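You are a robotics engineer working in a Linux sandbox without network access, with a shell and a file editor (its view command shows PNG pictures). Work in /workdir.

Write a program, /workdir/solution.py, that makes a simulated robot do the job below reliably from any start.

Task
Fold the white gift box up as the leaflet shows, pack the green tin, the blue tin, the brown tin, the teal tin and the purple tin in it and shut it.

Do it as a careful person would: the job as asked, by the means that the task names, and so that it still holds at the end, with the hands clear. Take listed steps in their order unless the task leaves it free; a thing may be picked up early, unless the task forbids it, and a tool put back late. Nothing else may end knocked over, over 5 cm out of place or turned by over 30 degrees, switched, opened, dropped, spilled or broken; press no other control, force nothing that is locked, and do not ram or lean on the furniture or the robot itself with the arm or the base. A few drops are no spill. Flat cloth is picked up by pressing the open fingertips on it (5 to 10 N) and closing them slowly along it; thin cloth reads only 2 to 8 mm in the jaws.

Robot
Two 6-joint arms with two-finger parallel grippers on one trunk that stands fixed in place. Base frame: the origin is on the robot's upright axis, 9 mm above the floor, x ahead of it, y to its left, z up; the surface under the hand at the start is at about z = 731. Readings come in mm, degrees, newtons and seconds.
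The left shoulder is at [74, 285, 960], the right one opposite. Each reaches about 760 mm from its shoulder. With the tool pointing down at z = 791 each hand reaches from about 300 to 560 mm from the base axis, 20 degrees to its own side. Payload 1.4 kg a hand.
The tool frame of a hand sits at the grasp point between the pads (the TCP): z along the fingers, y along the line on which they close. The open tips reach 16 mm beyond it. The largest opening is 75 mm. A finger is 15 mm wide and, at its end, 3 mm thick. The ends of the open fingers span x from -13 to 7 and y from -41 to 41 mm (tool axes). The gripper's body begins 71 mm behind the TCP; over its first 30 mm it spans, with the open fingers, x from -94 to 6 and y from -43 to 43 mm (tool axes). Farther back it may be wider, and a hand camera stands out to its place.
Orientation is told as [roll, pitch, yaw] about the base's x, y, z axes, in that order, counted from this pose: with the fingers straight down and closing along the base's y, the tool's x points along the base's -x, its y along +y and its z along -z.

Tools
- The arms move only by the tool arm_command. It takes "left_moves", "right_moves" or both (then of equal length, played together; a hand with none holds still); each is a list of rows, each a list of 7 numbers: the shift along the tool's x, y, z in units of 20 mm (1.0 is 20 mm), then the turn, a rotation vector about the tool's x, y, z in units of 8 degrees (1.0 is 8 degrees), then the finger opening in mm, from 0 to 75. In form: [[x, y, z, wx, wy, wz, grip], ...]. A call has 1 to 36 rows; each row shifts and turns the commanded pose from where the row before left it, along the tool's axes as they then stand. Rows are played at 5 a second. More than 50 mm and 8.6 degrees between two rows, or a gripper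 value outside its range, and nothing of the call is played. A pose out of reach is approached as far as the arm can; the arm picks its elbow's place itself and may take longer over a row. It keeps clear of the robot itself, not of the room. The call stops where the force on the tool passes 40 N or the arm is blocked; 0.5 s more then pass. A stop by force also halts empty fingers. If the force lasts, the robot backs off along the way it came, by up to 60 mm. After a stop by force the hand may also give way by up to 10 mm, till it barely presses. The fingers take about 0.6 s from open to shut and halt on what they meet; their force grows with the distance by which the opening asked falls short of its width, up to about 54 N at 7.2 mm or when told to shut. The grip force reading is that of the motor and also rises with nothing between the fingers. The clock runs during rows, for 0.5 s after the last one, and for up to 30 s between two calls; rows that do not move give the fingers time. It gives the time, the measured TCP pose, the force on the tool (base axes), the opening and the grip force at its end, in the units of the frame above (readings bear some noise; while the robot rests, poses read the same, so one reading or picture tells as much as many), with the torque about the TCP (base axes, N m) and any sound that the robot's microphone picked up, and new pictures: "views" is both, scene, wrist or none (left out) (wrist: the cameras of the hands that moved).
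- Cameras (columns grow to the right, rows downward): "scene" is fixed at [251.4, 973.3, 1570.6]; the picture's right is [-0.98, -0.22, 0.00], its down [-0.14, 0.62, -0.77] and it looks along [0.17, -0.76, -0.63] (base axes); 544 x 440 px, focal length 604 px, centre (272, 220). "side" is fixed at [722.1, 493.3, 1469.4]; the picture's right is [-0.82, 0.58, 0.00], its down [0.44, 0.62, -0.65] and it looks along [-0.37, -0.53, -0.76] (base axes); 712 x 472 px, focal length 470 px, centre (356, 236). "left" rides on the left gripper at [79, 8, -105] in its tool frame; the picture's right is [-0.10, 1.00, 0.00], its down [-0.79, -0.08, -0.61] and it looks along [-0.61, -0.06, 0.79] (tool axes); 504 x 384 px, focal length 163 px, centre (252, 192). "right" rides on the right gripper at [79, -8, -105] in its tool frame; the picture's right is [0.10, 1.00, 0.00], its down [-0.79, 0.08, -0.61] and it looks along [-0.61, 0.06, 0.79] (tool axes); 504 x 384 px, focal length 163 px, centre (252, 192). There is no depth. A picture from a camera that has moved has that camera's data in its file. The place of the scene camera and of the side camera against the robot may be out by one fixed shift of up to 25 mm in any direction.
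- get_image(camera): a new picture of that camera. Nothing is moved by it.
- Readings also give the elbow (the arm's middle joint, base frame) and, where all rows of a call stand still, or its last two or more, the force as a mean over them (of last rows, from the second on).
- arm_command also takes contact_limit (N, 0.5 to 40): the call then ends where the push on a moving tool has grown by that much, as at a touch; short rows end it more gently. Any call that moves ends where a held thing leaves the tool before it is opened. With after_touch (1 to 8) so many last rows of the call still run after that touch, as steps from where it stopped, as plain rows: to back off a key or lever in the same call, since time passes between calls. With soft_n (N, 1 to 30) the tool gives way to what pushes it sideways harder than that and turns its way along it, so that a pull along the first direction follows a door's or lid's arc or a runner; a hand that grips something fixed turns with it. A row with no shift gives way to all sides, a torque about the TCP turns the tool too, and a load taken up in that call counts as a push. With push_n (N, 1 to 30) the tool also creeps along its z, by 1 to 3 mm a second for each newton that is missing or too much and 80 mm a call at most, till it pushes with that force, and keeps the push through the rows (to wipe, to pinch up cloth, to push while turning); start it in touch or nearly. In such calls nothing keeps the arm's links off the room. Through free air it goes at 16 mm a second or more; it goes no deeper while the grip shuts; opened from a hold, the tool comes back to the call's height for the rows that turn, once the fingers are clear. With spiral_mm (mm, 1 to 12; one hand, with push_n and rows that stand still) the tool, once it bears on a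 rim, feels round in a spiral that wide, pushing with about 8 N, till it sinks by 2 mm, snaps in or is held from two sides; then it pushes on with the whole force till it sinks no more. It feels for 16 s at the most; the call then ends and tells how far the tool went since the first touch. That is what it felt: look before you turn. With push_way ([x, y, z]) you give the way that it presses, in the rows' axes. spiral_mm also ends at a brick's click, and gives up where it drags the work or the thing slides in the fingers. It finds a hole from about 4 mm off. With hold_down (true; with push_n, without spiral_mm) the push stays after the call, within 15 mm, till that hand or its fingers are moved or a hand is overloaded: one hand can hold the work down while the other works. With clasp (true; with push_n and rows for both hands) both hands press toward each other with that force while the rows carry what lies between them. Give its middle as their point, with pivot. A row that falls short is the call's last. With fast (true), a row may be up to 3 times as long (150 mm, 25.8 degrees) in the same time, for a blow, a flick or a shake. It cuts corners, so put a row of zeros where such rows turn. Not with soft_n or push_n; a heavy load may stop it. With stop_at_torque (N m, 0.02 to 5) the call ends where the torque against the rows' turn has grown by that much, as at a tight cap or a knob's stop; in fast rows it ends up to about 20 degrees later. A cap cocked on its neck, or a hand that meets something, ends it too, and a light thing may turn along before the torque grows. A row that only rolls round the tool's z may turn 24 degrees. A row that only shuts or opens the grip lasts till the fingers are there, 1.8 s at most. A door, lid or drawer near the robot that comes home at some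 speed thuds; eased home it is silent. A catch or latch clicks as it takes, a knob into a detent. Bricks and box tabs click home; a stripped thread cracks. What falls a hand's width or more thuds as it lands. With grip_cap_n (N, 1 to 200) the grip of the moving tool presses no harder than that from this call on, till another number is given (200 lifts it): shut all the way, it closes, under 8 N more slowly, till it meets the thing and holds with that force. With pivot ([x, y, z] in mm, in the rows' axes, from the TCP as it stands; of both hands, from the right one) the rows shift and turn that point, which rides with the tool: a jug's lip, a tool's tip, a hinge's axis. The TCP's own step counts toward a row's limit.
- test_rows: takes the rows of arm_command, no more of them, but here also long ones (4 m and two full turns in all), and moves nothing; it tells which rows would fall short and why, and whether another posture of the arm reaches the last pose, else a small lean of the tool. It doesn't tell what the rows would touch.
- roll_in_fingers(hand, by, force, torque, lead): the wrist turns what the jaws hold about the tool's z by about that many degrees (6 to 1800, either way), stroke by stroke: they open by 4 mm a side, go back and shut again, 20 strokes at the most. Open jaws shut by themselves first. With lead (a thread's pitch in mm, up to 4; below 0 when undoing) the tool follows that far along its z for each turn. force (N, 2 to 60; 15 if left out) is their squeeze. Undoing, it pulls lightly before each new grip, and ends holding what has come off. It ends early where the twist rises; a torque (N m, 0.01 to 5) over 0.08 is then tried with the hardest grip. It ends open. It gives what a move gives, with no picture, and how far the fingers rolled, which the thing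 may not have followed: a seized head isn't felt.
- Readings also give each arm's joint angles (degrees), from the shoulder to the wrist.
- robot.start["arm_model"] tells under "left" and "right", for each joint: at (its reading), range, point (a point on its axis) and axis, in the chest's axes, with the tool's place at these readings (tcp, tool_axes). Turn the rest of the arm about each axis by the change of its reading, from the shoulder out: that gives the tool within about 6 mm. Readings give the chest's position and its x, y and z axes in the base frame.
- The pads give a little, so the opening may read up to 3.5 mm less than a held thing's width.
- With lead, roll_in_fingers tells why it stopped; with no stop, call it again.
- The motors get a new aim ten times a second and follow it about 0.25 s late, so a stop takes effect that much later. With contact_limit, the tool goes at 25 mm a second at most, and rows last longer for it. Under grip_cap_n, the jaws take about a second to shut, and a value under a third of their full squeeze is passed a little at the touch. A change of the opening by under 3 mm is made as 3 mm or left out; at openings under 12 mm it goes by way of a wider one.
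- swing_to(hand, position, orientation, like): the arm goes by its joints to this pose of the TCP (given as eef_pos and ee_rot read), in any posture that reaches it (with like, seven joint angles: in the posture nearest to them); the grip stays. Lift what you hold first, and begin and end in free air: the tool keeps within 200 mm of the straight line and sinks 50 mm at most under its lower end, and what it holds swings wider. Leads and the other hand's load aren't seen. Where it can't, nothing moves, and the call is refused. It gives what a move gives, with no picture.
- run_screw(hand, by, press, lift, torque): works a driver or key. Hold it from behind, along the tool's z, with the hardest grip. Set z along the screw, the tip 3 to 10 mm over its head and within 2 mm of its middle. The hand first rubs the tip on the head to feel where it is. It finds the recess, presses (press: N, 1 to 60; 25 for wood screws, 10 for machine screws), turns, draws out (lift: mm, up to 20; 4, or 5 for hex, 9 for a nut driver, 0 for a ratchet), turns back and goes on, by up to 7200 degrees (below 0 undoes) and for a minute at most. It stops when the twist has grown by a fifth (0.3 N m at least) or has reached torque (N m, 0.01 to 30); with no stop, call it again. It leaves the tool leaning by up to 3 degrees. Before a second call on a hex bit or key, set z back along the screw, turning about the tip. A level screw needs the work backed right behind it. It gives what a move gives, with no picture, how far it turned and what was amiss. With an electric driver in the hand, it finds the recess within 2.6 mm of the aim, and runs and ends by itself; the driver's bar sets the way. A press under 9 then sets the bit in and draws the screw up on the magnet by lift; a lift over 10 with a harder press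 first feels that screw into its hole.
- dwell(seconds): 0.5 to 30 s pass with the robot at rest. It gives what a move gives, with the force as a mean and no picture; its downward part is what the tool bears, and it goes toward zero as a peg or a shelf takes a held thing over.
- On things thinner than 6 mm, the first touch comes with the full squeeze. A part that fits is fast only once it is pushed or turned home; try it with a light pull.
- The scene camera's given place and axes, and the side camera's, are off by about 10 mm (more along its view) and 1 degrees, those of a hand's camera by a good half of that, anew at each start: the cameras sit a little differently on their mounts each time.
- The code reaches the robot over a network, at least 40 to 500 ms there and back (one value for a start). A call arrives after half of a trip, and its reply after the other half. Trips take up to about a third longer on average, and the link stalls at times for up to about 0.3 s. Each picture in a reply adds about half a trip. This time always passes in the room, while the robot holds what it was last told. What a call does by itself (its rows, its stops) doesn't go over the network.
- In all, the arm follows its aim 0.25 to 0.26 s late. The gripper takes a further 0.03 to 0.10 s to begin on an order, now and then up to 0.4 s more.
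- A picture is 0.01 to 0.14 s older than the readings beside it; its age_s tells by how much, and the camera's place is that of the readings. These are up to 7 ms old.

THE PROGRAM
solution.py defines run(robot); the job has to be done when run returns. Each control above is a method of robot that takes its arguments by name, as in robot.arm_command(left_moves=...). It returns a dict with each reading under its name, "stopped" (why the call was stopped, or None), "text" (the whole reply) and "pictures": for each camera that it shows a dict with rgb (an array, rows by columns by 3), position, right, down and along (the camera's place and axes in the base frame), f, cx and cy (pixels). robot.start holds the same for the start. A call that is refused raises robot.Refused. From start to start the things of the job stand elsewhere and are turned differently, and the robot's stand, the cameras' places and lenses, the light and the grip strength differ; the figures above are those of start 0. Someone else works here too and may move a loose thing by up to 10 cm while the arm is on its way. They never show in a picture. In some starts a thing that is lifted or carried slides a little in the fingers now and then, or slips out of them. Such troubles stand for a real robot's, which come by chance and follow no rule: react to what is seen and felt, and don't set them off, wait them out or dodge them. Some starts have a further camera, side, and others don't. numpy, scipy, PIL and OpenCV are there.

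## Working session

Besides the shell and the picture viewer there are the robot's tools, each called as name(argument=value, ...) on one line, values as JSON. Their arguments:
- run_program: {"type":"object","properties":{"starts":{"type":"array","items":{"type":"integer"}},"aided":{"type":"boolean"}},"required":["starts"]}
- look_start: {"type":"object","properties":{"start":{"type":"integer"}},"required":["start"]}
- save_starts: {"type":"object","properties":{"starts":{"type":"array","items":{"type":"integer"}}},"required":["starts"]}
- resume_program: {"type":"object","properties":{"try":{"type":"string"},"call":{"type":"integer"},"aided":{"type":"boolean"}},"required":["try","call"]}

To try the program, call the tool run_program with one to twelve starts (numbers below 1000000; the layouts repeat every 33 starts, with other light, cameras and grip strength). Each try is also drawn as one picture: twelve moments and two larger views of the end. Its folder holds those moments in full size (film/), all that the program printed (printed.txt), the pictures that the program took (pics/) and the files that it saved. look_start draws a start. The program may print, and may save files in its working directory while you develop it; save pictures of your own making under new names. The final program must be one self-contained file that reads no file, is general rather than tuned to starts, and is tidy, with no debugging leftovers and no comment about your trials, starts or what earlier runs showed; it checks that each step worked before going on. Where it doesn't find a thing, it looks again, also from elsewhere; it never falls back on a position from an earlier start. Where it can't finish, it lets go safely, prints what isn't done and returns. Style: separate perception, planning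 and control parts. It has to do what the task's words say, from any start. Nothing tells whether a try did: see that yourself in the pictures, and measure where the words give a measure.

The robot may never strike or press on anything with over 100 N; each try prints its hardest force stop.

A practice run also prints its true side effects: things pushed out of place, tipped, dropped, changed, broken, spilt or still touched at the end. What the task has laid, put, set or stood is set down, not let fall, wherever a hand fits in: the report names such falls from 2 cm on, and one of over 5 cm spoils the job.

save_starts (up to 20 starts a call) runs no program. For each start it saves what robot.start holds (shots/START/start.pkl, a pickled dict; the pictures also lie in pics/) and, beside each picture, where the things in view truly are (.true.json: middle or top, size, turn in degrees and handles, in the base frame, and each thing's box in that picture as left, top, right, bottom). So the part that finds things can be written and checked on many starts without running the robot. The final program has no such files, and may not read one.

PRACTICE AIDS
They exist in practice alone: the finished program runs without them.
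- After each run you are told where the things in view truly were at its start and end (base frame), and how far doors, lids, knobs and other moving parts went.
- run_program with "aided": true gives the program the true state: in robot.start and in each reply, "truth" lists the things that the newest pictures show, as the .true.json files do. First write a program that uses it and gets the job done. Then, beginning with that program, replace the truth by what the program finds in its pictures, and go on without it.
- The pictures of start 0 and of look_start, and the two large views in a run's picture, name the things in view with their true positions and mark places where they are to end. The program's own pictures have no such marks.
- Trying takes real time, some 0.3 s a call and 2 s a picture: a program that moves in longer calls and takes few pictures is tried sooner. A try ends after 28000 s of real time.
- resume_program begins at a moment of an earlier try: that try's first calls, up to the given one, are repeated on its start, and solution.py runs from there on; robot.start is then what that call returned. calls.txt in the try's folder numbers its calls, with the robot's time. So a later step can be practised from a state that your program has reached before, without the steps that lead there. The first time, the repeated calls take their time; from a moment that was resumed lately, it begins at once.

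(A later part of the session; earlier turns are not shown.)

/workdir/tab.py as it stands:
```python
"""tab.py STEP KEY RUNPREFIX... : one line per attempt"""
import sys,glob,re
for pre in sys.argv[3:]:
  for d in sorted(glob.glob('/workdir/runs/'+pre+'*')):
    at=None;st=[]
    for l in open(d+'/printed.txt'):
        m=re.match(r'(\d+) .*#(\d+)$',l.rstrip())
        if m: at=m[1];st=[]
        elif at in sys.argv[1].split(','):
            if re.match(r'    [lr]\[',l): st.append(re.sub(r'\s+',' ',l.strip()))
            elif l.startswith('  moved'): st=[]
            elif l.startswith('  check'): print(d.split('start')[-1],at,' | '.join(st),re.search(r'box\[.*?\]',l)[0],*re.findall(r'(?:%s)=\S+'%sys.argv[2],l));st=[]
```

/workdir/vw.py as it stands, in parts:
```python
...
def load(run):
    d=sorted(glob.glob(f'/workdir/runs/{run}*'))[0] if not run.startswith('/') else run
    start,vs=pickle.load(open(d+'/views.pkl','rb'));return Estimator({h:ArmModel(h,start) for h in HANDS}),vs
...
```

```bash
cd /workdir && cat runs/107*/printed.txt | cut -c1-140 | grep -v "^ *\.$"; cat sm.py | head -40
```

```text
13 loosening the lid #636
    r[0 35](-30,-0,12) #639  0.2
       648 [  0.3 304.2  54.5] [  0.1 373.6  47.5] F[0 -0 -1] back ear-=81 side-=89 front ear-=90 wing-=1 back=2 lid=-2 rim=81 inner=98 wing
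       650 [ -1.1 304.4  16.9] [ -1.1 373.9  10. ] F[0 -0 -1]
       652 [ -1.2 303.2  16.3] [ -1.  372.6   9.4] F[-0 -0 1]
       654 [ -1.1 302.3  16.4] [ -0.9 371.7   9.3] F[-1 -0 3]
       656 [ -2.6 301.1  17.1] [ -2.2 370.6   9.9] F[-1 0 5]
       658 [ -7.2 302.2   3.8] [ -7.4 371.6  -3.3] F[-0 -0 1]
       660 [ -7.6 301.7   3.4] [ -7.8 371.1  -3.7] F[-1 -0 -2]
       662 [ -3.4 303.2   5.1] [ -3.6 372.4  -1.9] F[-1 -0 -3]
       664 [ -1.3 300.    6.8] [ -2.1 369.5   1.1] F[0 -3 -4]
       666 [ -2. 300.   6.] [ -2.9 369.6   1. ] F[0 -5 -3]
       668 [ -2.6 299.6   5.8] [ -3.3 369.2   0.9] F[0 -5 -1]
       670 [ -3.2 299.4   5.7] [ -3.9 369.1   0.8] F[0 -6 1]
       672 [ -5.9 275.4  20.2] [ -4.5 344.4  10.1] F[-1 -1 5]
       674 [ -8.3 268.3  50.8] [ -7.3 337.1  39.2] F[-0 -0 3]
       676 [ -8.2 261.   78.9] [ -7.2 329.8  66.9] F[-0 -0 2]
       678 [ -9.2 248.5 104.6] [ -8.2 317.2  92.3] F[-1 1 4]
       680 [ -8.5 237.  129.2] [ -7.5 305.7 116.8] F[-1 1 5]
       682 [-10.2 222.1 154.2] [ -8.8 290.9 142.6] F[-1 1 5]
       684 [ -9.8 205.8 174.7] [ -8.5 274.6 163.3] F[-1 1 5]
       687 [ -5.2 233.8 147.6] [ -4.4 302.9 137.9] F[-0 0 1]
       689 [ -5.4 260.   97. ] [ -4.6 329.   86.9] F[0 -0 -0]
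       691 [ -5.8 273.   40. ] [ -5.1 342.   29.6] F[-0 -0 1]
       693 [ -1.5 299.6  78.2] [ -1.2 369.   70.7] F[-1 1 5]
    l[0 372](-0,15,-6) #646  -4.2 -2.5
  check #705 box[413 62 739 9] err[-3 13 -2 1] front ear+=79/90 front ear-=78/90 lid=-0/-2
END 89s cpu 7s calls 705 views 6 every row is in reach
                                                                                                                                            
"""compact summary: sm.py RUNPREFIX [from step]"""
import sys,glob,re
lo=int(sys.argv[2]) if len(sys.argv)>2 else 0
hi=int(sys.argv[3]) if len(sys.argv)>3 else 99
for d in sorted(glob.glob('/workdir/runs/'+sys.argv[1]+'*')):
    out=[];at=-1;seen={}
    for l in open(d+'/printed.txt'):
        l=l.rstrip()
        m=re.match(r'(\d+) .*#(\d+)$',l)
        if m: at=int(m[1]);out.append([at,f'{at}#{m[2]}',[]]);continue
        if not out: out.append([lo,'',[]])
        if l.startswith('  check'):
            it=re.findall(r'([a-z ]+[+-]?)=(-?\d+)/(-?\d+|nan)',l.split(']')[-1]);t=[]
            for k,a,b in it:
                k=k.strip()
                if seen.get(k) is None or abs(seen[k][0]-float(a))>4 or abs(seen[k][1]-float(b))>4:
                    t.append(k.replace('front ear','fe').replace('back ear','be').replace('side','s')+a+('/'+b if not abs(float(a)-float(b))<=4 else ''));seen[k]=(float(a),float(b))
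            out[-1][2].append('('+' '.join(t)+')')
        elif l.startswith('  goal'): out[-1][2].append('G'+l[7:].replace(' []','').replace("'",''))
        elif l.startswith('   !!'):
            if 'held thing' not in l: out[-1][2].append('!'+l[6:70])
        elif l.startswith('END'): out[-1][2]+=[l[:22],'']
        elif l[:1] not in ' ': out[-1][2].append('<'+l.split(': ',1)[-1][:60]+'>')
    print('==',d.split('/')[-1],end=' ')
    for at,h,ev in out:
        if lo<=at<=hi:
            s=' '.join(ev);s=re.sub(r'((?:<[^>]*> )?\(\) )\1+',r'\1x ',s)
            print(h+' '+s if len(ev)>1 else f'{at}' if h else '',end=' | ' if len(ev)>1 else ' ')
    print()
```

```bash
cd /workdir && sed -n 130,290p src/e_plan.py; cat src/d_seeb.py
```

```text
    def commands(self, hand, tools, mark=None):
        """The poses that have to be commanded, which are what the robot checks against itself."""
        arm, joints = self.arms[hand], self.estimator.readings_for(hand, tools)
        if mark:
            joints = joints + arm.give(joints, self.box[:3, :3] @ mark.force, self.box[:3, :3] @ mark.torque)
        return arm.chain(joints)[0]

    def spheres(self, hand, commands, tools):
        """The room that an arm takes up, where it is commanded to be and where it is."""
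        (commanded, actual), radii = self.arms[hand].hull(np.array([commands, tools]), OPEN)
        centres = np.concatenate([commanded, actual], -2)
        return np.concatenate([centres, np.r_[radii, radii - 8][:, None] + 0 * centres[..., :1]], -1)

    def clearances(self, hand, tools, gap, mark=None, touching=(), others=()):
        """How far (mm) tool poses stay from each kind of hindrance."""
        arm, commands = self.arms[hand], self.commands(hand, tools, mark)
        centres, radii = arm.hull(tools, gap)
        depth = arm.hand_hull(gap)[:, 2]
        count, bulky = len(depth), depth < (-35 if touching else 50)
        frames, to_box = panel_frames({**self.angles, **(mark.angles if mark else {})}), np.full(len(tools), 1e3)
        for name, panel in PANELS.items():
            local = apply(inverse(self.box @ (mark.carry if mark else np.eye(4)) @ frames[name]), centres)
            gaps = block_distance(local, panel.outline.min(0), panel.outline.max(0)) - np.minimum(radii, 42) - CARD / 2
            if name in touching:
                gaps[:, np.flatnonzero(~bulky)] = 1e3
            to_box = np.minimum(to_box, gaps.min(1))
        checked = arm.hull(commands, OPEN)[0]
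        own = np.linalg.norm(checked[:, :count, None] - checked[:, None, -4:], axis=-1) - radii[:count, None] - radii[-4:]
        trunk = [(block_distance(checked, *block) - radii)[:, :count + 3].min(1) for block in self.TRUNK]
        pressing = mark is not None and mark.force[2] < 0 and mark.point[2] < 10
        (joints, margins), readings = arm.solve(np.array([tools, commands])), self.estimator.readings_for(hand, tools)
        return {"edge": self.bench.inset(tools[:, :3] @ (*(mark.spot if mark else TIPS), 1)) - 5 + 1e3 * (not pressing),
                "reach": np.minimum(margins.min(0) - 2, 4 * (self.MOST_GIVE - np.abs(joints[1] - readings).max(-1))),
                "box": to_box,
                "bench": (centres[..., 2] - radii)[:, np.flatnonzero(bulky)].min(1) - self.box[2, 3] - 2,
                "trunk": np.min(trunk + [own.min((1, 2))], 0) - 12,
                "tins": sphere_gaps(centres[:, :count], radii[:count], self.tins) - 2,
                "things": (self.bench.room(centres) - np.minimum(radii, 42)).min(1) - 2,
                "other arm": sphere_gaps(checked, radii, others) - self.ARMS_APART}

    @staticmethod
    def strain(clearances):
        """A cost that grows as clearances shrink, and steeply where they are used up."""
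        scales = {"edge": 5, "reach": 6, "box": 4, "bench": 4, "trunk": 10, "tins": 6, "things": 8, "other arm": 14}
        return sum(np.exp(-np.maximum(gap, 0) / scales[kind]) + np.maximum(-gap, 0) for kind, gap in clearances.items())

    def misgivings(self, hand, tools):
        """A cost for strokes that begin much like one that has gone wrong."""
        return sum(1.5 * np.exp(-(((tools - tool)[:, :3] / (0.5, 0.5, 0.5, 60)) ** 2).sum((1, 2)))
                   for name, tool in self.setbacks if name == hand)

    def rank(self, options, hands=HANDS, others=None, keep=40):
        """The best choices of option, hand and attitude, cheapest first."""
        choices = []
        for option, hand in product(options, hands):
            tools = np.array([self.box @ mark.tools(option.attitudes) for mark in option.keys])
            alive, least = np.flatnonzero(self.arms[hand].solve(tools)[1].min(0) > 2), {}
            for mark, at_mark in zip(option.keys, tools):
                if len(alive):
                    here = self.clearances(hand, at_mark[alive], mark.gap, mark, option.touching,
                                           (others or {}).get(hand, ()))
                    fair = np.min(list(here.values()), 0) > -6
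                    least = {kind: np.minimum(gap, least.get(kind, gap))[fair] for kind, gap in here.items()}
                    alive = alive[fair]
            if len(alive):
                total = option.costs[alive] + self.strain(least) + self.misgivings(hand, tools[0, alive])
                choices += [SimpleNamespace(hand=hand, attitude=option.attitudes[alive[k]], cost=total[k],
                                            hover=option.hover, marks=option.marks, keys=option.keys,
                                            tools=tools[:, alive[k]],
                                            least={kind: gap[k] for kind, gap in least.items()},  # DEV
                                            **option.details) for k in np.argsort(total)[:keep]]
        return sorted(choices, key=lambda choice: choice.cost)

    def best(self, options, hands=HANDS, others=None):
        choices = self.rank(options, hands, others, keep=1)
        if not choices:
            raise OutOfReach("no hand can get there")
        return choices[0]

    def best_alone(self, options):
        choice = self.best(options)
        return choice, None, choice.cost

    def best_pair(self, options, helpers, mismatch=lambda choice, helper: 0.0):
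        """The cheapest pair of a stroke and a helping pose of the other hand that keep clear of each other;
        gives the two and their cost."""
        choices, helping, best = self.rank(options, keep=6), self.rank(helpers), (None, None, 14)
        for hand, other in (HANDS, HANDS[::-1]):
            mates = [helper for helper in helping if helper.hand == other][:400]
            if not mates:
                continue
            tools = np.array([mate.tools[-1] for mate in mates])
            hulls = self.spheres(other, self.commands(other, tools, mates[0].marks[-1]), tools)
            for choice in [choice for choice in choices if choice.hand == hand][:40]:
                total = choice.cost + np.array([mate.cost + mismatch(choice, mate) for mate in mates])
                alive, gaps = np.arange(len(mates)), np.full(len(mates), 1e3)
                for tool, mark in zip(choice.tools[::-1], choice.keys[::-1]):
                    alive = alive[(total + self.strain({"other arm": gaps}))[alive] < best[2] - 0.03]
                    if len(alive):
                        spheres = np.column_stack(self.arms[hand].hull(self.commands(hand, tool, mark), OPEN))
                        gaps[alive] = np.minimum(gaps[alive], sphere_gaps(hulls[alive, :, :3], hulls[0, :, 3], spheres)
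                                                 - self.ARMS_APART)
                total += self.strain({"other arm": gaps})
                if len(alive) and total[alive].min() < best[2]:
                    index = alive[total[alive].argmin()]
                    choice.least["other arm"] = gaps[index]  # DEV
                    best = (choice, mates[index], total[index])
        if best[0] is None:
            raise OutOfReach("the two hands can't get there together")
        return best

    def way(self, hand, start, goal, gap, others):
        """Tool poses along a clear way between two poses, straight in joint space between a few corners."""
        arm, random = self.arms[hand], np.random.default_rng(0)
        first, last = arm.solve(start)[0], arm.solve(goal)[0]

        def rate(corners):
            corners = [first, *corners, last]
            joints = np.vstack([np.linspace(a, b, int(np.abs((b - a) * (1, 1, 1, 0.6, 0.5, 0.3)).max() / 1.5) + 2)[1:]
                                for a, b in zip(corners, corners[1:])])
            tools = arm.chain(joints)[0]
            gone = np.cumsum(np.linalg.norm(np.diff(np.vstack([first, joints]), axis=0), axis=1))
            share = np.minimum(1, np.minimum(gone, gone[-1] - gone) / 14)
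            gaps = self.clearances(hand, tools, gap, others=others)
            nearer_end = (gone > gone[-1] / 2).astype(int)
            short = sum(np.maximum(0, room - (1 - share) * np.maximum(0, room + 2 - ends[kind][nearer_end]) - gaps[kind])
                        for kind, room in self.TRAVEL_ROOM.items())
            return short.max() + 0.1 * short.mean() + gone[-1] / 60, short.max(), corners[1:-1], tools

        def raised(tool, height):
            return np.clip(arm.solve(pose(None, (0, 0, height)) @ tool)[0], *inside)

        def tightened(rated):
            for shares in ((0.5, 0.5), (0.7, 1), (1, 0.7)) * (3 if rated[2] else 0):
                shorter = rate([end + share * (corner - end) for end, share, corner in zip((first, last), shares, rated[2])])
                rated = shorter if shorter[1] < max(rated[1] + 0.2, 2) else rated
            return rated

        ends = self.clearances(hand, np.array([start, goal]), gap, others=others)
        if min(gaps[1] for gaps in ends.values()) < -12:
            raise Trouble(f"the {hand} hand has no room")
        inside = arm.limits[:, 0] + 6, arm.limits[:, 1] - 6
        best = rate([])
        if best[1] > 1:
            top = max(start[2, 3], goal[2, 3])
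            best = min([best] + [rate([raised(start, level - start[2, 3]), raised(goal, level - goal[2, 3])])
                                 for level in top + vec(0, 30, 70, 130)], key=lambda rated: rated[0])
        for attempt in range(400):
            if best[1] < 2 + attempt / 50:
                return tightened(best)[3]
            corners = best[2] or [first + (last - first) * share for share in (0.3, 0.7)]
            size = random.choice([3, 8, 20]) * vec(1, 1, 1, 1.3, 1.3, 2)
            shared = random.normal(size=6) * size
            best = min(best, rate([np.clip(corner + shared * random.integers(2) + 0.5 * random.normal(size=6) * size,
                                           *inside) for corner in corners]), key=lambda rated: rated[0])
        raise Trouble(f"the {hand} hand has no clear way")


TIN_RADIUS, TIN_HEIGHT = 25.0, 26.0
TIN_HUES = {"green": 125, "blue": 225, "brown": 22, "teal": 180, "purple": 272}
TIN_SPOTS = np.array([(x, y + 2, CARD) for x, y in ((0, 0), *product((-46, 46), (-46, 46)))])


def tin_scores(view, camera, hidden, feet, colour):
    """Up to 1: how much of the outline of a tin of that colour a picture shows at each place."""
    around = heading(np.arange(0, 360, 15))
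    rim = feet[:, None] + TIN_RADIUS * around
    rim[..., 2] += TIN_HEIGHT * (((camera[:3, 3] - rim) * around).sum(-1) < 0)
    on, beyond = view.project(apply(inverse(camera), [rim, rim + 3 * around]).astype(np.float32))
    step = beyond - on + 1.2 * unit(beyond - on)
    toward, off = np.moveaxis(view.colour @ heading(vec(0, 120, 240) - TIN_HUES[colour])[:, :2], -1, 0)
    likeness = masked(np.maximum(toward - 0.9 * np.abs(off), 0), hidden)
    inside, outside = sample(likeness, on - step), sample(likeness, on + step)
    return np.nansum(np.tanh(3 * np.maximum(0, inside - outside) / (inside + 20)), 1) / len(around)


def find_tin(estimator, view, colour, around, reach):
    """The likeliest place of a tin's foot within `reach` of a point, and its score."""
    camera, hidden = estimator.box() @ view.in_box, estimator.hidden(view, False)
    for step, extent in ((4, reach), (1, 7)):
        feet = around + square_grid(step, extent)
        scores = tin_scores(view, camera, hidden, feet, colour)
        around = feet[scores.argmax()]
    return np.average(feet, 0, np.exp((scores - scores.max()) / 0.02)), scores.max()


def find_tins(estimator, views, colours, feet, vacant=True):
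    """Where the tins of these colours stand among the vacant places of a square grid, by the pictures together.
    Those not seen are left out."""
    size = round(np.sqrt(len(feet)))
    sights = [(view, estimator.box() @ view.in_box, estimator.hidden(view, False)) for view in views]
    scores = {colour: np.array([cv2.dilate(tin_scores(*sight, feet, colour).reshape(size, size), np.ones((5, 5))).ravel()
                                for sight in sights]).reshape(len(views), len(feet)) for colour in colours}
    found = {}
    while scores:
        votes = {colour: (each ** 4).sum(0) * vacant for colour, each in scores.items()}
        colour = max(votes, key=lambda name: votes[name].max())
        spot = votes[colour].argmax()
        seen = [(*find_tin(estimator, view, colour, feet[spot], 16), view.name in HANDS)
                for view, score in zip(views, scores.pop(colour)[:, spot]) if score > 0.55]
        if seen:
            found[colour] = np.average([place for place, _, _ in seen], 0,
                                       [score ** 8 * (1 + 3 * close) for _, score, close in seen])
            vacant = vacant & (np.linalg.norm(feet - found[colour], axis=1) > 1.7 * TIN_RADIUS)
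    return found


class Bench:
    """A plan of the bench top, made while the blank lies flat: its near edge and the things that stand on it.
    Its axes have their origin on the edge in front of the robot, x across the bench."""

    CELL, CORNER, SHAPE = 5.0, vec(-100, -900, 0), (170, 340, 76)
    HEIGHT_BY_WIDTH = (0, 45, 50), (0, 90, 280)

    def __init__(self, estimator, views, tins):
        self.frame = self._near_edge(estimator, views)
        cells = np.moveaxis(np.indices(self.SHAPE[:2] + (1,))[..., 0], 0, -1)
        local = self.CORNER + self.CELL * cells
        points = apply(self.frame, local)
        ours = estimator.edges.covers(apply(inverse(estimator.box()), points))
        for tin in tins:
            ours |= np.linalg.norm(points - tin, axis=-1) < TIN_RADIUS + 6
        clear = self._seen_bare(estimator, views, points) | ndimage.binary_dilation(ours, iterations=2)
        taken = ndimage.binary_opening(~clear & (local[..., 0] > 10) & (points[..., 0] > CHEST[1, 0] + 30), np.ones((4, 6)))
        inward = ndimage.distance_transform_edt(taken, (self.CELL, 1e4))
        solid = np.interp(inward, *self.HEIGHT_BY_WIDTH)[..., None] > self.CELL * np.arange(self.SHAPE[2])
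        self.distances = ndimage.distance_transform_edt(~solid, self.CELL).astype(np.float32)

    def room(self, points):
        """How far points are from the things on the bench."""
        cells = np.rint((apply(inverse(self.frame), points) - self.CORNER) / self.CELL).astype(int)
        return self.distances[tuple(np.moveaxis(np.clip(cells, 0, np.subtract(self.SHAPE, 1)), -1, 0))]

    def inset(self, points):
        """How far points lie behind the near edge."""
        return apply(inverse(self.frame), points)[..., 0]

    def _near_edge(self, estimator, views):
        level = estimator.box()[2, 3]
        points = (square_grid(self.CELL, 500) + (400, 0, level)).reshape(201, 201, 3)
        bare = points[self._seen_bare(estimator, views, points)]
        best = (-np.inf, None)
        for angle in np.arange(-60, 60, 0.5):
            counts = np.histogram(bare @ heading(angle), np.arange(0, 500, 2.5))[0]
            rise = np.convolve(counts, np.r_[np.ones(10), -2 * np.ones(10)], "valid")
            if rise.max() > best[0]:
                best = (rise.max(), pose(turn(EZ, angle), 2.5 * (rise.argmax() + 8) * heading(angle) + level * EZ))
        return best[1]

    @staticmethod
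    def _seen_bare(estimator, views, points):
        card = estimator.edges.covers(apply(inverse(estimator.box()), points))
        border, bare = ndimage.binary_dilation(card, iterations=6) & ~card, np.zeros(card.shape, bool)
        for view in views:
            local = apply(inverse(estimator.box() @ view.in_box), points)
            tint = sample(masked(coolness(view.colour), estimator.hidden(view)), view.project(local))
            tints = [tint[region & np.isfinite(tint)] for region in (card, border)]
            if min(map(len, tints)) > 50:
                bare |= ndimage.binary_erosion(tint > np.mean([np.median(values) for values in tints]))
        return bare
```

```bash
cd /workdir && ls runs/107_start115 runs/107_start115/film | head -30; cat vw.py; python3 - <<'E'
import pickle,numpy as np
ck=pickle.load(open('/workdir/runs/103_start115/13.ck','rb'));print(ck['frame'].round(2))
f=ck['frame'];print(np.linalg.inv(f)@[364,417+13,740,1])
E
```

```text
runs/107_start115:
13.ck
calls.pkl
calls.txt
film
film.png
pics
printed.txt
solution.py
views.pkl

runs/107_start115/film:
00_67s.png
01_100s.png
02_148s.png
03_201s.png
04_288s.png
05_369s.png
06_531s.png
07_695s.png
08_954s.png
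09_1182s.png
10_1533s.png
11_1553s.png
exec(open('/workdir/dev.py').read())
def load(run):
    d=sorted(glob.glob(f'/workdir/runs/{run}*'))[0] if not run.startswith('/') else run
    start,vs=pickle.load(open(d+'/views.pkl','rb'));return Estimator({h:ArmModel(h,start) for h in HANDS}),vs
def mk(E,p,state=True):
    v=View(p['name'],dict(p['pic'],rgb=cv2.imdecode(p['png'],1)),p['joints'],p['gaps'])
    if state: E.state,E.covariance=p['state'].copy(),p['cov'].astype(float)
    v.in_box=E._camera_in_box(v);return v
def draw(E,v,angles=None,size=420,names=None,pad=25):
    a={**E.angles(),**(angles or {})};o=E._outline(v,E.hidden(v),v.in_box,a.values());F=panel_frames(a)
    P=v.project(apply(inverse(v.in_box),np.vstack([apply(F[n],PANELS[n].outline) for n in names or PANELS])));H,W=v.grey.shape
    lo=np.clip(P.min(0)-pad,0,(W-20,H-20)).astype(int);hi=np.clip(P.max(0)+pad,lo+19,(W,H)).astype(int);k=size/(hi-lo).max()
    I=cv2.resize(v.rgb[lo[1]:hi[1],lo[0]:hi[0],::-1],None,fx=k,fy=k,interpolation=cv2.INTER_CUBIC)
    for p,c in zip(o.pixels,o.on_card): cv2.circle(I,tuple(int(round(x)) for x in (p-lo+.5)*k-.5),0 if size<400 else 1,(255,100,0) if c else (0,255,0),-1)
    return I
if __name__=='__main__' and len(sys.argv)>2:
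    E,vs=load(sys.argv[1]);a,b=map(int,sys.argv[2:4]);ims=[];names=sys.argv[4].split(',') if len(sys.argv)>4 else None
    for p in vs:
        if a<=p['n']<=b:
            v=mk(E,p);q=vs[min(p['k']+1,len(vs)-1)]
            for k,x in p['ang'].items(): E.expect_angle(k,x,2)
            S=Scene(E);S.loose,S.packed=p['loose'],p['packed'];ql=S.follow_box(v);I=draw(E,v,names=names);cv2.putText(I,f"{p['n']} {p['name']} {ql:.2f}",(3,14),0,.5,(0,255,255));ims.append(I)
    grid(ims,min(3,len(ims)))
[[ 1.0000e+00  1.0000e-01  0.0000e+00  2.9115e+02]
 [-1.0000e-01  1.0000e+00  0.0000e+00 -2.8030e+01]
 [ 0.0000e+00  0.0000e+00  1.0000e+00  7.3621e+02]
 [ 0.0000e+00  0.0000e+00  0.0000e+00  1.0000e+00]]
[ 28.61054262 462.90821922   3.78936843   1.        ]
```

View /workdir/runs/107_start115/film/11_1553s.png

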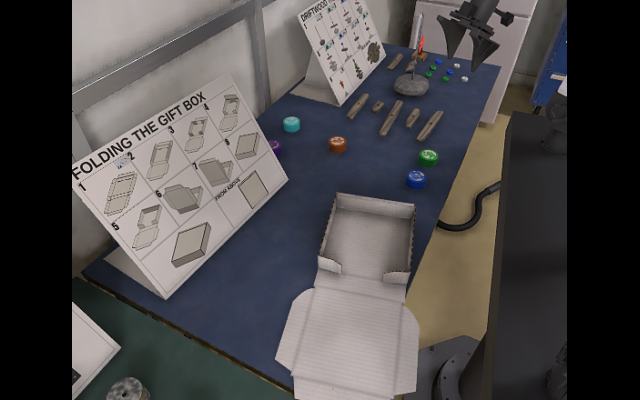

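```bash
cd /workdir && python3 tab.py 19 'lid' 103 | cut -c1-220; python3 tab.py 17 'flap' 103 | cut -c1-200; for s in 102 127; do sed -n '/^19 /,$p' runs/103_start$s/printed.txt | cut -c1-200 | head -14; done
```

```text
102 19 l[0 236](0,15,-50) #1133 | r[0 4](0,15,-4) #1138 box[400 14 745 -0] lid=33/37
102 19 l[0 175](-0,-0,-50) #1179 | r[0 4](-0,30,-4) #1184 box[402 14 746 -0] lid=91/93
105 19 l[0 269](0,15,-50) #1027 | r[0 4](0,15,-4) #1032 box[405 20 742 1] lid=92/94
110 19 l[0 263](12,-0,-50) #1336 | r[0 4](0,15,-4) #1341 box[383 -3 745 13] lid=93/94
115 19 l[0 256](0,15,-50) #1279 | r[0 4](0,15,-4) #1284 box[400 26 739 1] lid=90/94
117 19 l[0 228](-0,30,-50) #988 | r[0 4](-0,30,-4) #993 box[405 106 738 1] lid=91/95
118 19 l[0 290](0,15,-50) bench=1 #949 box[414 23 737 4] lid=6/41
118 19 l[0 290](12,30,-50) #964 | r[0 4](0,15,-4) #971 box[414 23 737 4] lid=6/53
118 19  box[414 23 737 4] lid=10/53
118 19  box[414 23 737 4] lid=10/53
118 19  box[414 23 737 4] lid=10/53
118 19  box[414 23 737 4] lid=10/53
118 19  box[414 23 737 4] lid=10/53
120 19 l[0 246](0,15,-50) #904 | r[0 4](0,15,-4) #909 box[405 24 739 1] lid=90/94
124 19 l[0 240](0,15,-50) #1095 | r[0 4](0,15,-4) #1100 box[394 25 727 1] lid=90/94
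126 19 l[0 237](-0,30,-50) #1054 | r[0 4](-0,30,-4) #1059 box[407 87 733 -0] lid=91/94
127 19 l[0 271](0,15,-50) #1056 | r[0 4](0,15,-4) #1061 box[408 13 735 2] lid=34/32
127 19 l[0 175](-0,-0,-50) #1100 | r[0 4](-0,30,-4) #1105 box[408 22 735 2] lid=91/95
130 19 l[0 251](0,15,-50) #987 | r[0 4](0,15,-4) #992 box[406 29 738 2] lid=91/94
102 17 r[0 -45](-0,-0,12) #933 -0.4 | l[0 237](-0,40,47) #940 box[395 27 746 0] flap=76/80
105 17 r[0 -45](-0,-0,12) #817 -0.1 | l[0 263](0,20,38) #824 box[400 23 742 3] flap=77/79
108 17 r[-45 -20](-0,-0,12) #749 0.0 | l[0 252](0,40,42) #756 box[397 75 744 4] flap=81/79
110 17 r[-45 -20](-0,-0,12) #1080 0.7 | l[0 267](-0,40,37) #1087 box[405 21 745 1] flap=81/80
115 17 r[0 -45](-0,-0,12) #1041 1.0 | l[0 262](-0,20,39) #1048 box[398 29 738 1] flap=77/80
117 17 r[0 -45](-0,-0,12) #796 -0.0 | l[0 236](0,30,48) #805 box[402 107 738 1] flap=81/79
118 17 r[0 -45](-0,-0,12) #708 0.3 | l[0 257](-0,30,41) #715 box[414 21 738 3] flap=76/80
120 17 r[-45 -45](-0,-0,12) #725 1.5 | l[0 249](-0,40,43) #732 box[404 26 739 1] flap=81/80
124 17 r[-45 -45](-0,-0,12) #875 0.5 | l[0 243](0,40,46) #882 box[393 27 727 1] flap=74/79
126 17 r[-45 -20](-0,-0,12) #813 0.5 | l[0 244](-0,40,45) #822 box[407 89 733 -1] flap=83/80
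127 17 r[0 -45](-0,-0,12) #877 0.2 | l[0 275](-0,20,34) #884 box[402 28 735 3] flap=75/79
130 17 r[0 -45](-0,-0,12) #807 -0.6 | l[0 260](-0,20,39) #814 box[404 37 738 3] flap=80/79
19 shutting the lid #1130
    l[0 236](0,15,-50) #1133 
     miss [-0.7 15.3  1.1]
     miss [0.8 8.5 3. ]
     miss [ 8.1 -5.8  6. ]
    r[0 4](0,15,-4) #1138 
  check #1174 box[400 14 745 -0] err[-2 4 -4 1] front ear+=78/90 front ear-=78/90 back ear+=82/90 back=47/57 lid=33/37
    l[0 175](-0,-0,-50) #1179 
     miss [7.1 7.6 8. ]
     miss [7.3 5.7 9.6]
     miss [7.7 5.1 9.3]
    r[0 4](-0,30,-4) #1184 
  check #1214 box[402 14 746 -0] err[-2 3 -3 -0] front ear+=77/90 front ear-=78/90 back ear+=82/90 back ear-=82/90 back=89/89 lid=91/93 flap=79/87
END 2328s cpu 288s calls 1214 views 204 every row is in reach
19 shutting the lid #1051
    l[0 271](0,15,-50) #1056 
     miss [-0.6 12.1  2.2]
     miss [1.9 6.6 3.7]
     miss [ 6.5 -7.1  4.1]
    r[0 4](0,15,-4) #1061 
  check #1097 box[408 13 735 2] err[1 2 -2 0] front ear+=80/90 front ear-=78/90 rim=74/90 inner=103/90 back=46/47 lid=34/32
    l[0 175](-0,-0,-50) #1100 
     miss [6.2 5.2 5.8]
     miss [7.4 2.9 7.1]
     miss [5.9 1.6 8.3]
    r[0 4](-0,30,-4) #1105 
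  check #1141 box[408 22 735 2] err[1 5 -2 1] front ear+=80/90 front ear-=78/90 back ear+=81/89 back ear-=80/89 rim=74/90 inner=103/90 back=89/87 lid=91/95 flap=77/85
END 2339s cpu 293s calls 1141 views 199 every row is in reach
```

```bash
cd /workdir && for s in 105 110 115 117 120 124 126 130; do echo $s $(sed -n '/^19 /,$p' runs/103_start$s/printed.txt | grep miss); done; cat tr2.py; python3 tr2.py 103_start102 1133 1172 | cut -c1-190; python3 tr2.py 103_start127 1056 1095 | cut -c1-190;  python3 tr2.py 103_start120 904 940 | cut -c1-190
```

```text
105 miss [ 3.2 -1.6 2. ] miss [2.8 0.1 2.9] miss [3.3 2.3 7. ]
110 miss [ 0.8 7.3 -0.9] miss [ 0.3 9.2 -2.4] miss [1.3 6.5 2.4]
115 miss [0.7 2.3 2.4] miss [0.4 2.9 2.1] miss [1.2 4.1 5.5]
117 miss [1.1 6.7 1.4] miss [1.4 9.6 3.5] miss [1.9 5.9 4.6]
120 miss [ 0.9 2. -3.1] miss [ 0.6 2.6 -2.6] miss [1. 3.3 0. ]
124 miss [1.7 2.8 0. ] miss [1.2 4.6 0.4] miss [2.2 7.1 5.2]
126 miss [2.1 1.9 1.2] miss [2.8 3.2 3.4] miss [4. 5.1 8.1]
130 miss [-2.6 3.2 -0.9] miss [-3. 5. -2.] miss [-1.3 6. 4.1]
"""tr2.py RUN a b : fingertip pads (estimated, box axes) after each call"""
exec(open('/workdir/vw.py').read().split("if __name__")[0])
h=open('/workdir/exp/harness.py').read();exec(h[:h.index('class Spy')])
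d=sorted(glob.glob(f'/workdir/runs/{sys.argv[1]}*'))[0];C=pickle.load(open(d+'/calls.pkl','rb'));E,vs=load(d);ang={};shown={};bt=''
rng=list(map(int,sys.argv[2:]))
for n,k,kw,r in C:
    for t in r.get('truth',[]):
        if t['name']=='white gift box': bt=f0([*t['centre'],t['yaw'],t['tilt']])
        elif 'now' in t and t['name'][15:] in TN: ang[TN[t['name'][15:]]]=t['now']
    ch={k:v for k,v in ang.items() if abs(v-shown.get(k,0))>1.5};shown.update(ch)
    if any(a<=n<=b for a,b in zip(rng[::2],rng[1::2])) and k!='get_image':
        p=([p for p in vs if p['n']>n]+vs[-1:])[0];E.state=p['state'];out=[]
        for x in HANDS:
            if x+'_moves' in kw:
                T=inverse(E.box())@E.tool(x,E.arms[x].solve(tool_reading(r,x))[0]);g=r[x+'_finger_gap']
                out.append(x[0]+''.join(f0(apply(T,finger_spot(s,g,4))) for s in (-1,1))+'F'+f0(E.box()[:3,:3].T@r[x+'_contact_force']))
        print(n,k[:3],len(kw.get('left_moves') or kw.get('right_moves') or []),*out,bt if bt!=shown.get('bt') else '',*[f'{k}={v:.0f}' for k,v in ch.items()]);shown['bt']=bt
1135 arm 28 l[-2 58 82][-1 88 43]F[-0 4 9] [402 12 751 -1 0] lid=37 back=91 back ear-=90 back ear+=90
1137 arm 20 r[-2 -103 187][-0 -29 180]F[-2 -9 3]  flap=126
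1140 arm 2 l[-4 62 83][-3 92 43]F[-2 3 8] r[-2 -100 187][-1 -26 180]F[2 -2 4] 
1142 arm 1 r[-3 -98 187][-1 -25 180]F[2 -5 6] 
1144 arm 1 r[-4 -96 186][-2 -22 180]F[6 -3 6] 
1146 arm 1 r[-3 -89 190][-2 -15 185]F[2 -7 9]  lid=36 back=89 flap=130
1148 arm 10 l[-4 66 69][-4 98 30]F[1 2 2] r[-5 -129 103][-3 -56 115]F[1 -2 4] [401 13 751 -1 0] lid=64 back=80 flap=120
1150 arm 3 l[-6 66 68][-6 98 29]F[-1 -0 1] r[-6 -116 68][-5 -60 89]F[1 -0 2]  flap=114
1152 arm 8 l[-6 64 70][-6 95 31]F[0 3 2] r[-9 -76 77][-8 -51 86]F[-0 -3 0]  lid=56 back=86 flap=122
1153 dwe 0 
1155 arm 4 l[-6 63 70][-6 94 31]F[1 3 1] r[-13 -75 48][-13 -52 62]F[0 -1 1]  flap=109
1157 arm 7 l[-5 68 69][-5 99 31]F[-1 3 3] r[-11 -139 59][-9 -79 52]F[-2 -6 2] [402 10 751 -1 0] lid=62 back=78 flap=128
1159 arm 3 l[-5 69 70][-6 100 31]F[-3 3 2]  back ear-=88
1161 arm 6 l[-6 114 94][-7 145 55]F[2 -0 -2]  lid=37 back=57 back ear-=87
1163 arm 7 r[-26 -130 20][-26 -71 13]F[2 1 2] 
1164 dwe 0 
1166 arm 21 r[-6 -69 181][-5 6 175]F[-3 -2 -1]  flap=80
1168 arm 21 r[-41 -415 237][-102 -371 237]F[2 -1 -1] 
1170 arm 33 l[-213 524 238][-187 595 238]F[0 -3 -2] 
1058 arm 33 l[0 57 83][2 87 43]F[-1 4 8] [406 14 738 2 0] lid=37 back=91 back ear-=90 back ear+=90
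1060 arm 21 r[-3 -101 188][-2 -27 181]F[0 -7 5]  flap=127
1063 arm 2 l[-2 60 83][-0 90 43]F[-2 5 7] r[-5 -99 188][-4 -25 181]F[2 -3 4] 
1065 arm 1 r[-5 -97 188][-4 -23 181]F[-3 -8 3] 
1067 arm 1 r[-6 -95 187][-5 -21 181]F[-1 -8 5]  back=88
1069 arm 1 r[-6 -92 186][-5 -18 181]F[-3 -11 7] [407 14 738 2 0] lid=41 back=85
1071 arm 10 l[-3 65 70][-3 97 32]F[-0 1 3] r[-5 -127 102][-4 -53 114]F[-2 -2 2] [406 15 738 2 0] lid=63 back=79 flap=120
1073 arm 3 l[-3 66 70][-3 97 31]F[-2 -0 3] r[-7 -115 67][-6 -58 88]F[0 -0 2]  flap=109
1075 arm 8 l[-3 62 73][-2 93 34]F[-1 3 0] r[-8 -75 78][-8 -50 87]F[1 -1 -0]  lid=52 back=86 flap=115
1076 dwe 0 
1078 arm 4 l[-3 62 73][-3 93 34]F[-1 2 2] r[-11 -74 50][-11 -51 64]F[-1 -1 2]  flap=89
1080 arm 7 l[-3 64 74][-2 95 35]F[0 1 3] r[-11 -130 57][-10 -70 51]F[-5 -5 2] [407 12 738 2 0] back=83 flap=133
1082 arm 3 l[-3 64 75][-2 94 35]F[-3 3 1] 
1084 arm 6 l[-0 109 99][-0 139 59]F[-3 -2 0]  lid=37 back=58 back ear-=87 back ear+=87
1086 arm 7 r[-24 -127 20][-24 -68 14]F[-1 -0 2] 
1087 dwe 0 
1089 arm 21 r[-6 -70 182][-6 4 177]F[-3 -3 -2] [407 11 738 2 0] flap=80
1091 arm 21 r[-65 -414 238][-123 -368 238]F[3 -2 1] 
1093 arm 21 l[-37 293 237][30 327 237]F[1 0 -2]  lid=32 back=47
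906 arm 30 l[-5 62 70][-4 93 31]F[-0 2 5] [404 18 742 0 0] lid=50 back=91 back ear-=90 back ear+=90
908 arm 21 r[-3 -70 183][-3 5 183]F[-2 -2 -1] 
911 arm 2 l[-6 63 68][-6 94 30]F[-1 2 4] r[-2 -71 183][-3 5 183]F[-2 -3 -1]  lid=51
913 arm 1 r[-3 -71 180][-3 4 180]F[1 2 0] 
915 arm 1 r[-5 -72 177][-4 3 176]F[3 3 1] 
917 arm 1 r[-6 -72 177][-5 3 176]F[2 1 1] 
919 arm 10 l[-6 65 63][-6 97 25]F[0 0 1] r[-6 -117 106][-6 -43 120]F[2 1 0]  lid=61
921 arm 3 l[-7 67 62][-7 99 24]F[-1 0 0] r[-6 -110 73][-5 -54 95]F[1 1 0]  lid=72
923 arm 8 l[-7 64 64][-7 96 25]F[-0 3 0] r[-6 -77 85][-6 -53 95]F[-2 -4 1]  lid=78 back=85 flap=104
924 dwe 0 
926 arm 4 l[-7 64 64][-7 96 25]F[-0 2 0] r[-7 -82 54][-7 -59 67]F[1 -2 2]  lid=86
928 arm 7 l[-6 66 62][-6 98 24]F[0 0 -0] r[-7 -116 61][-7 -57 58]F[-3 -4 -0] [404 19 742 0 0] lid=88 back=88 flap=90
930 arm 3 l[-6 67 59][-6 99 21]F[-0 -0 1] 
932 arm 6 l[-4 113 81][-5 145 43]F[-0 -1 -2] 
934 arm 7 r[-9 -116 43][-9 -57 40]F[-1 -1 11]  lid=94 flap=86
935 dwe 0 
937 arm 21 r[-3 -71 187][-3 4 182]F[-4 -5 -2] 
939 arm 21 r[-50 -419 243][-111 -374 243]F[3 -0 3] 
```

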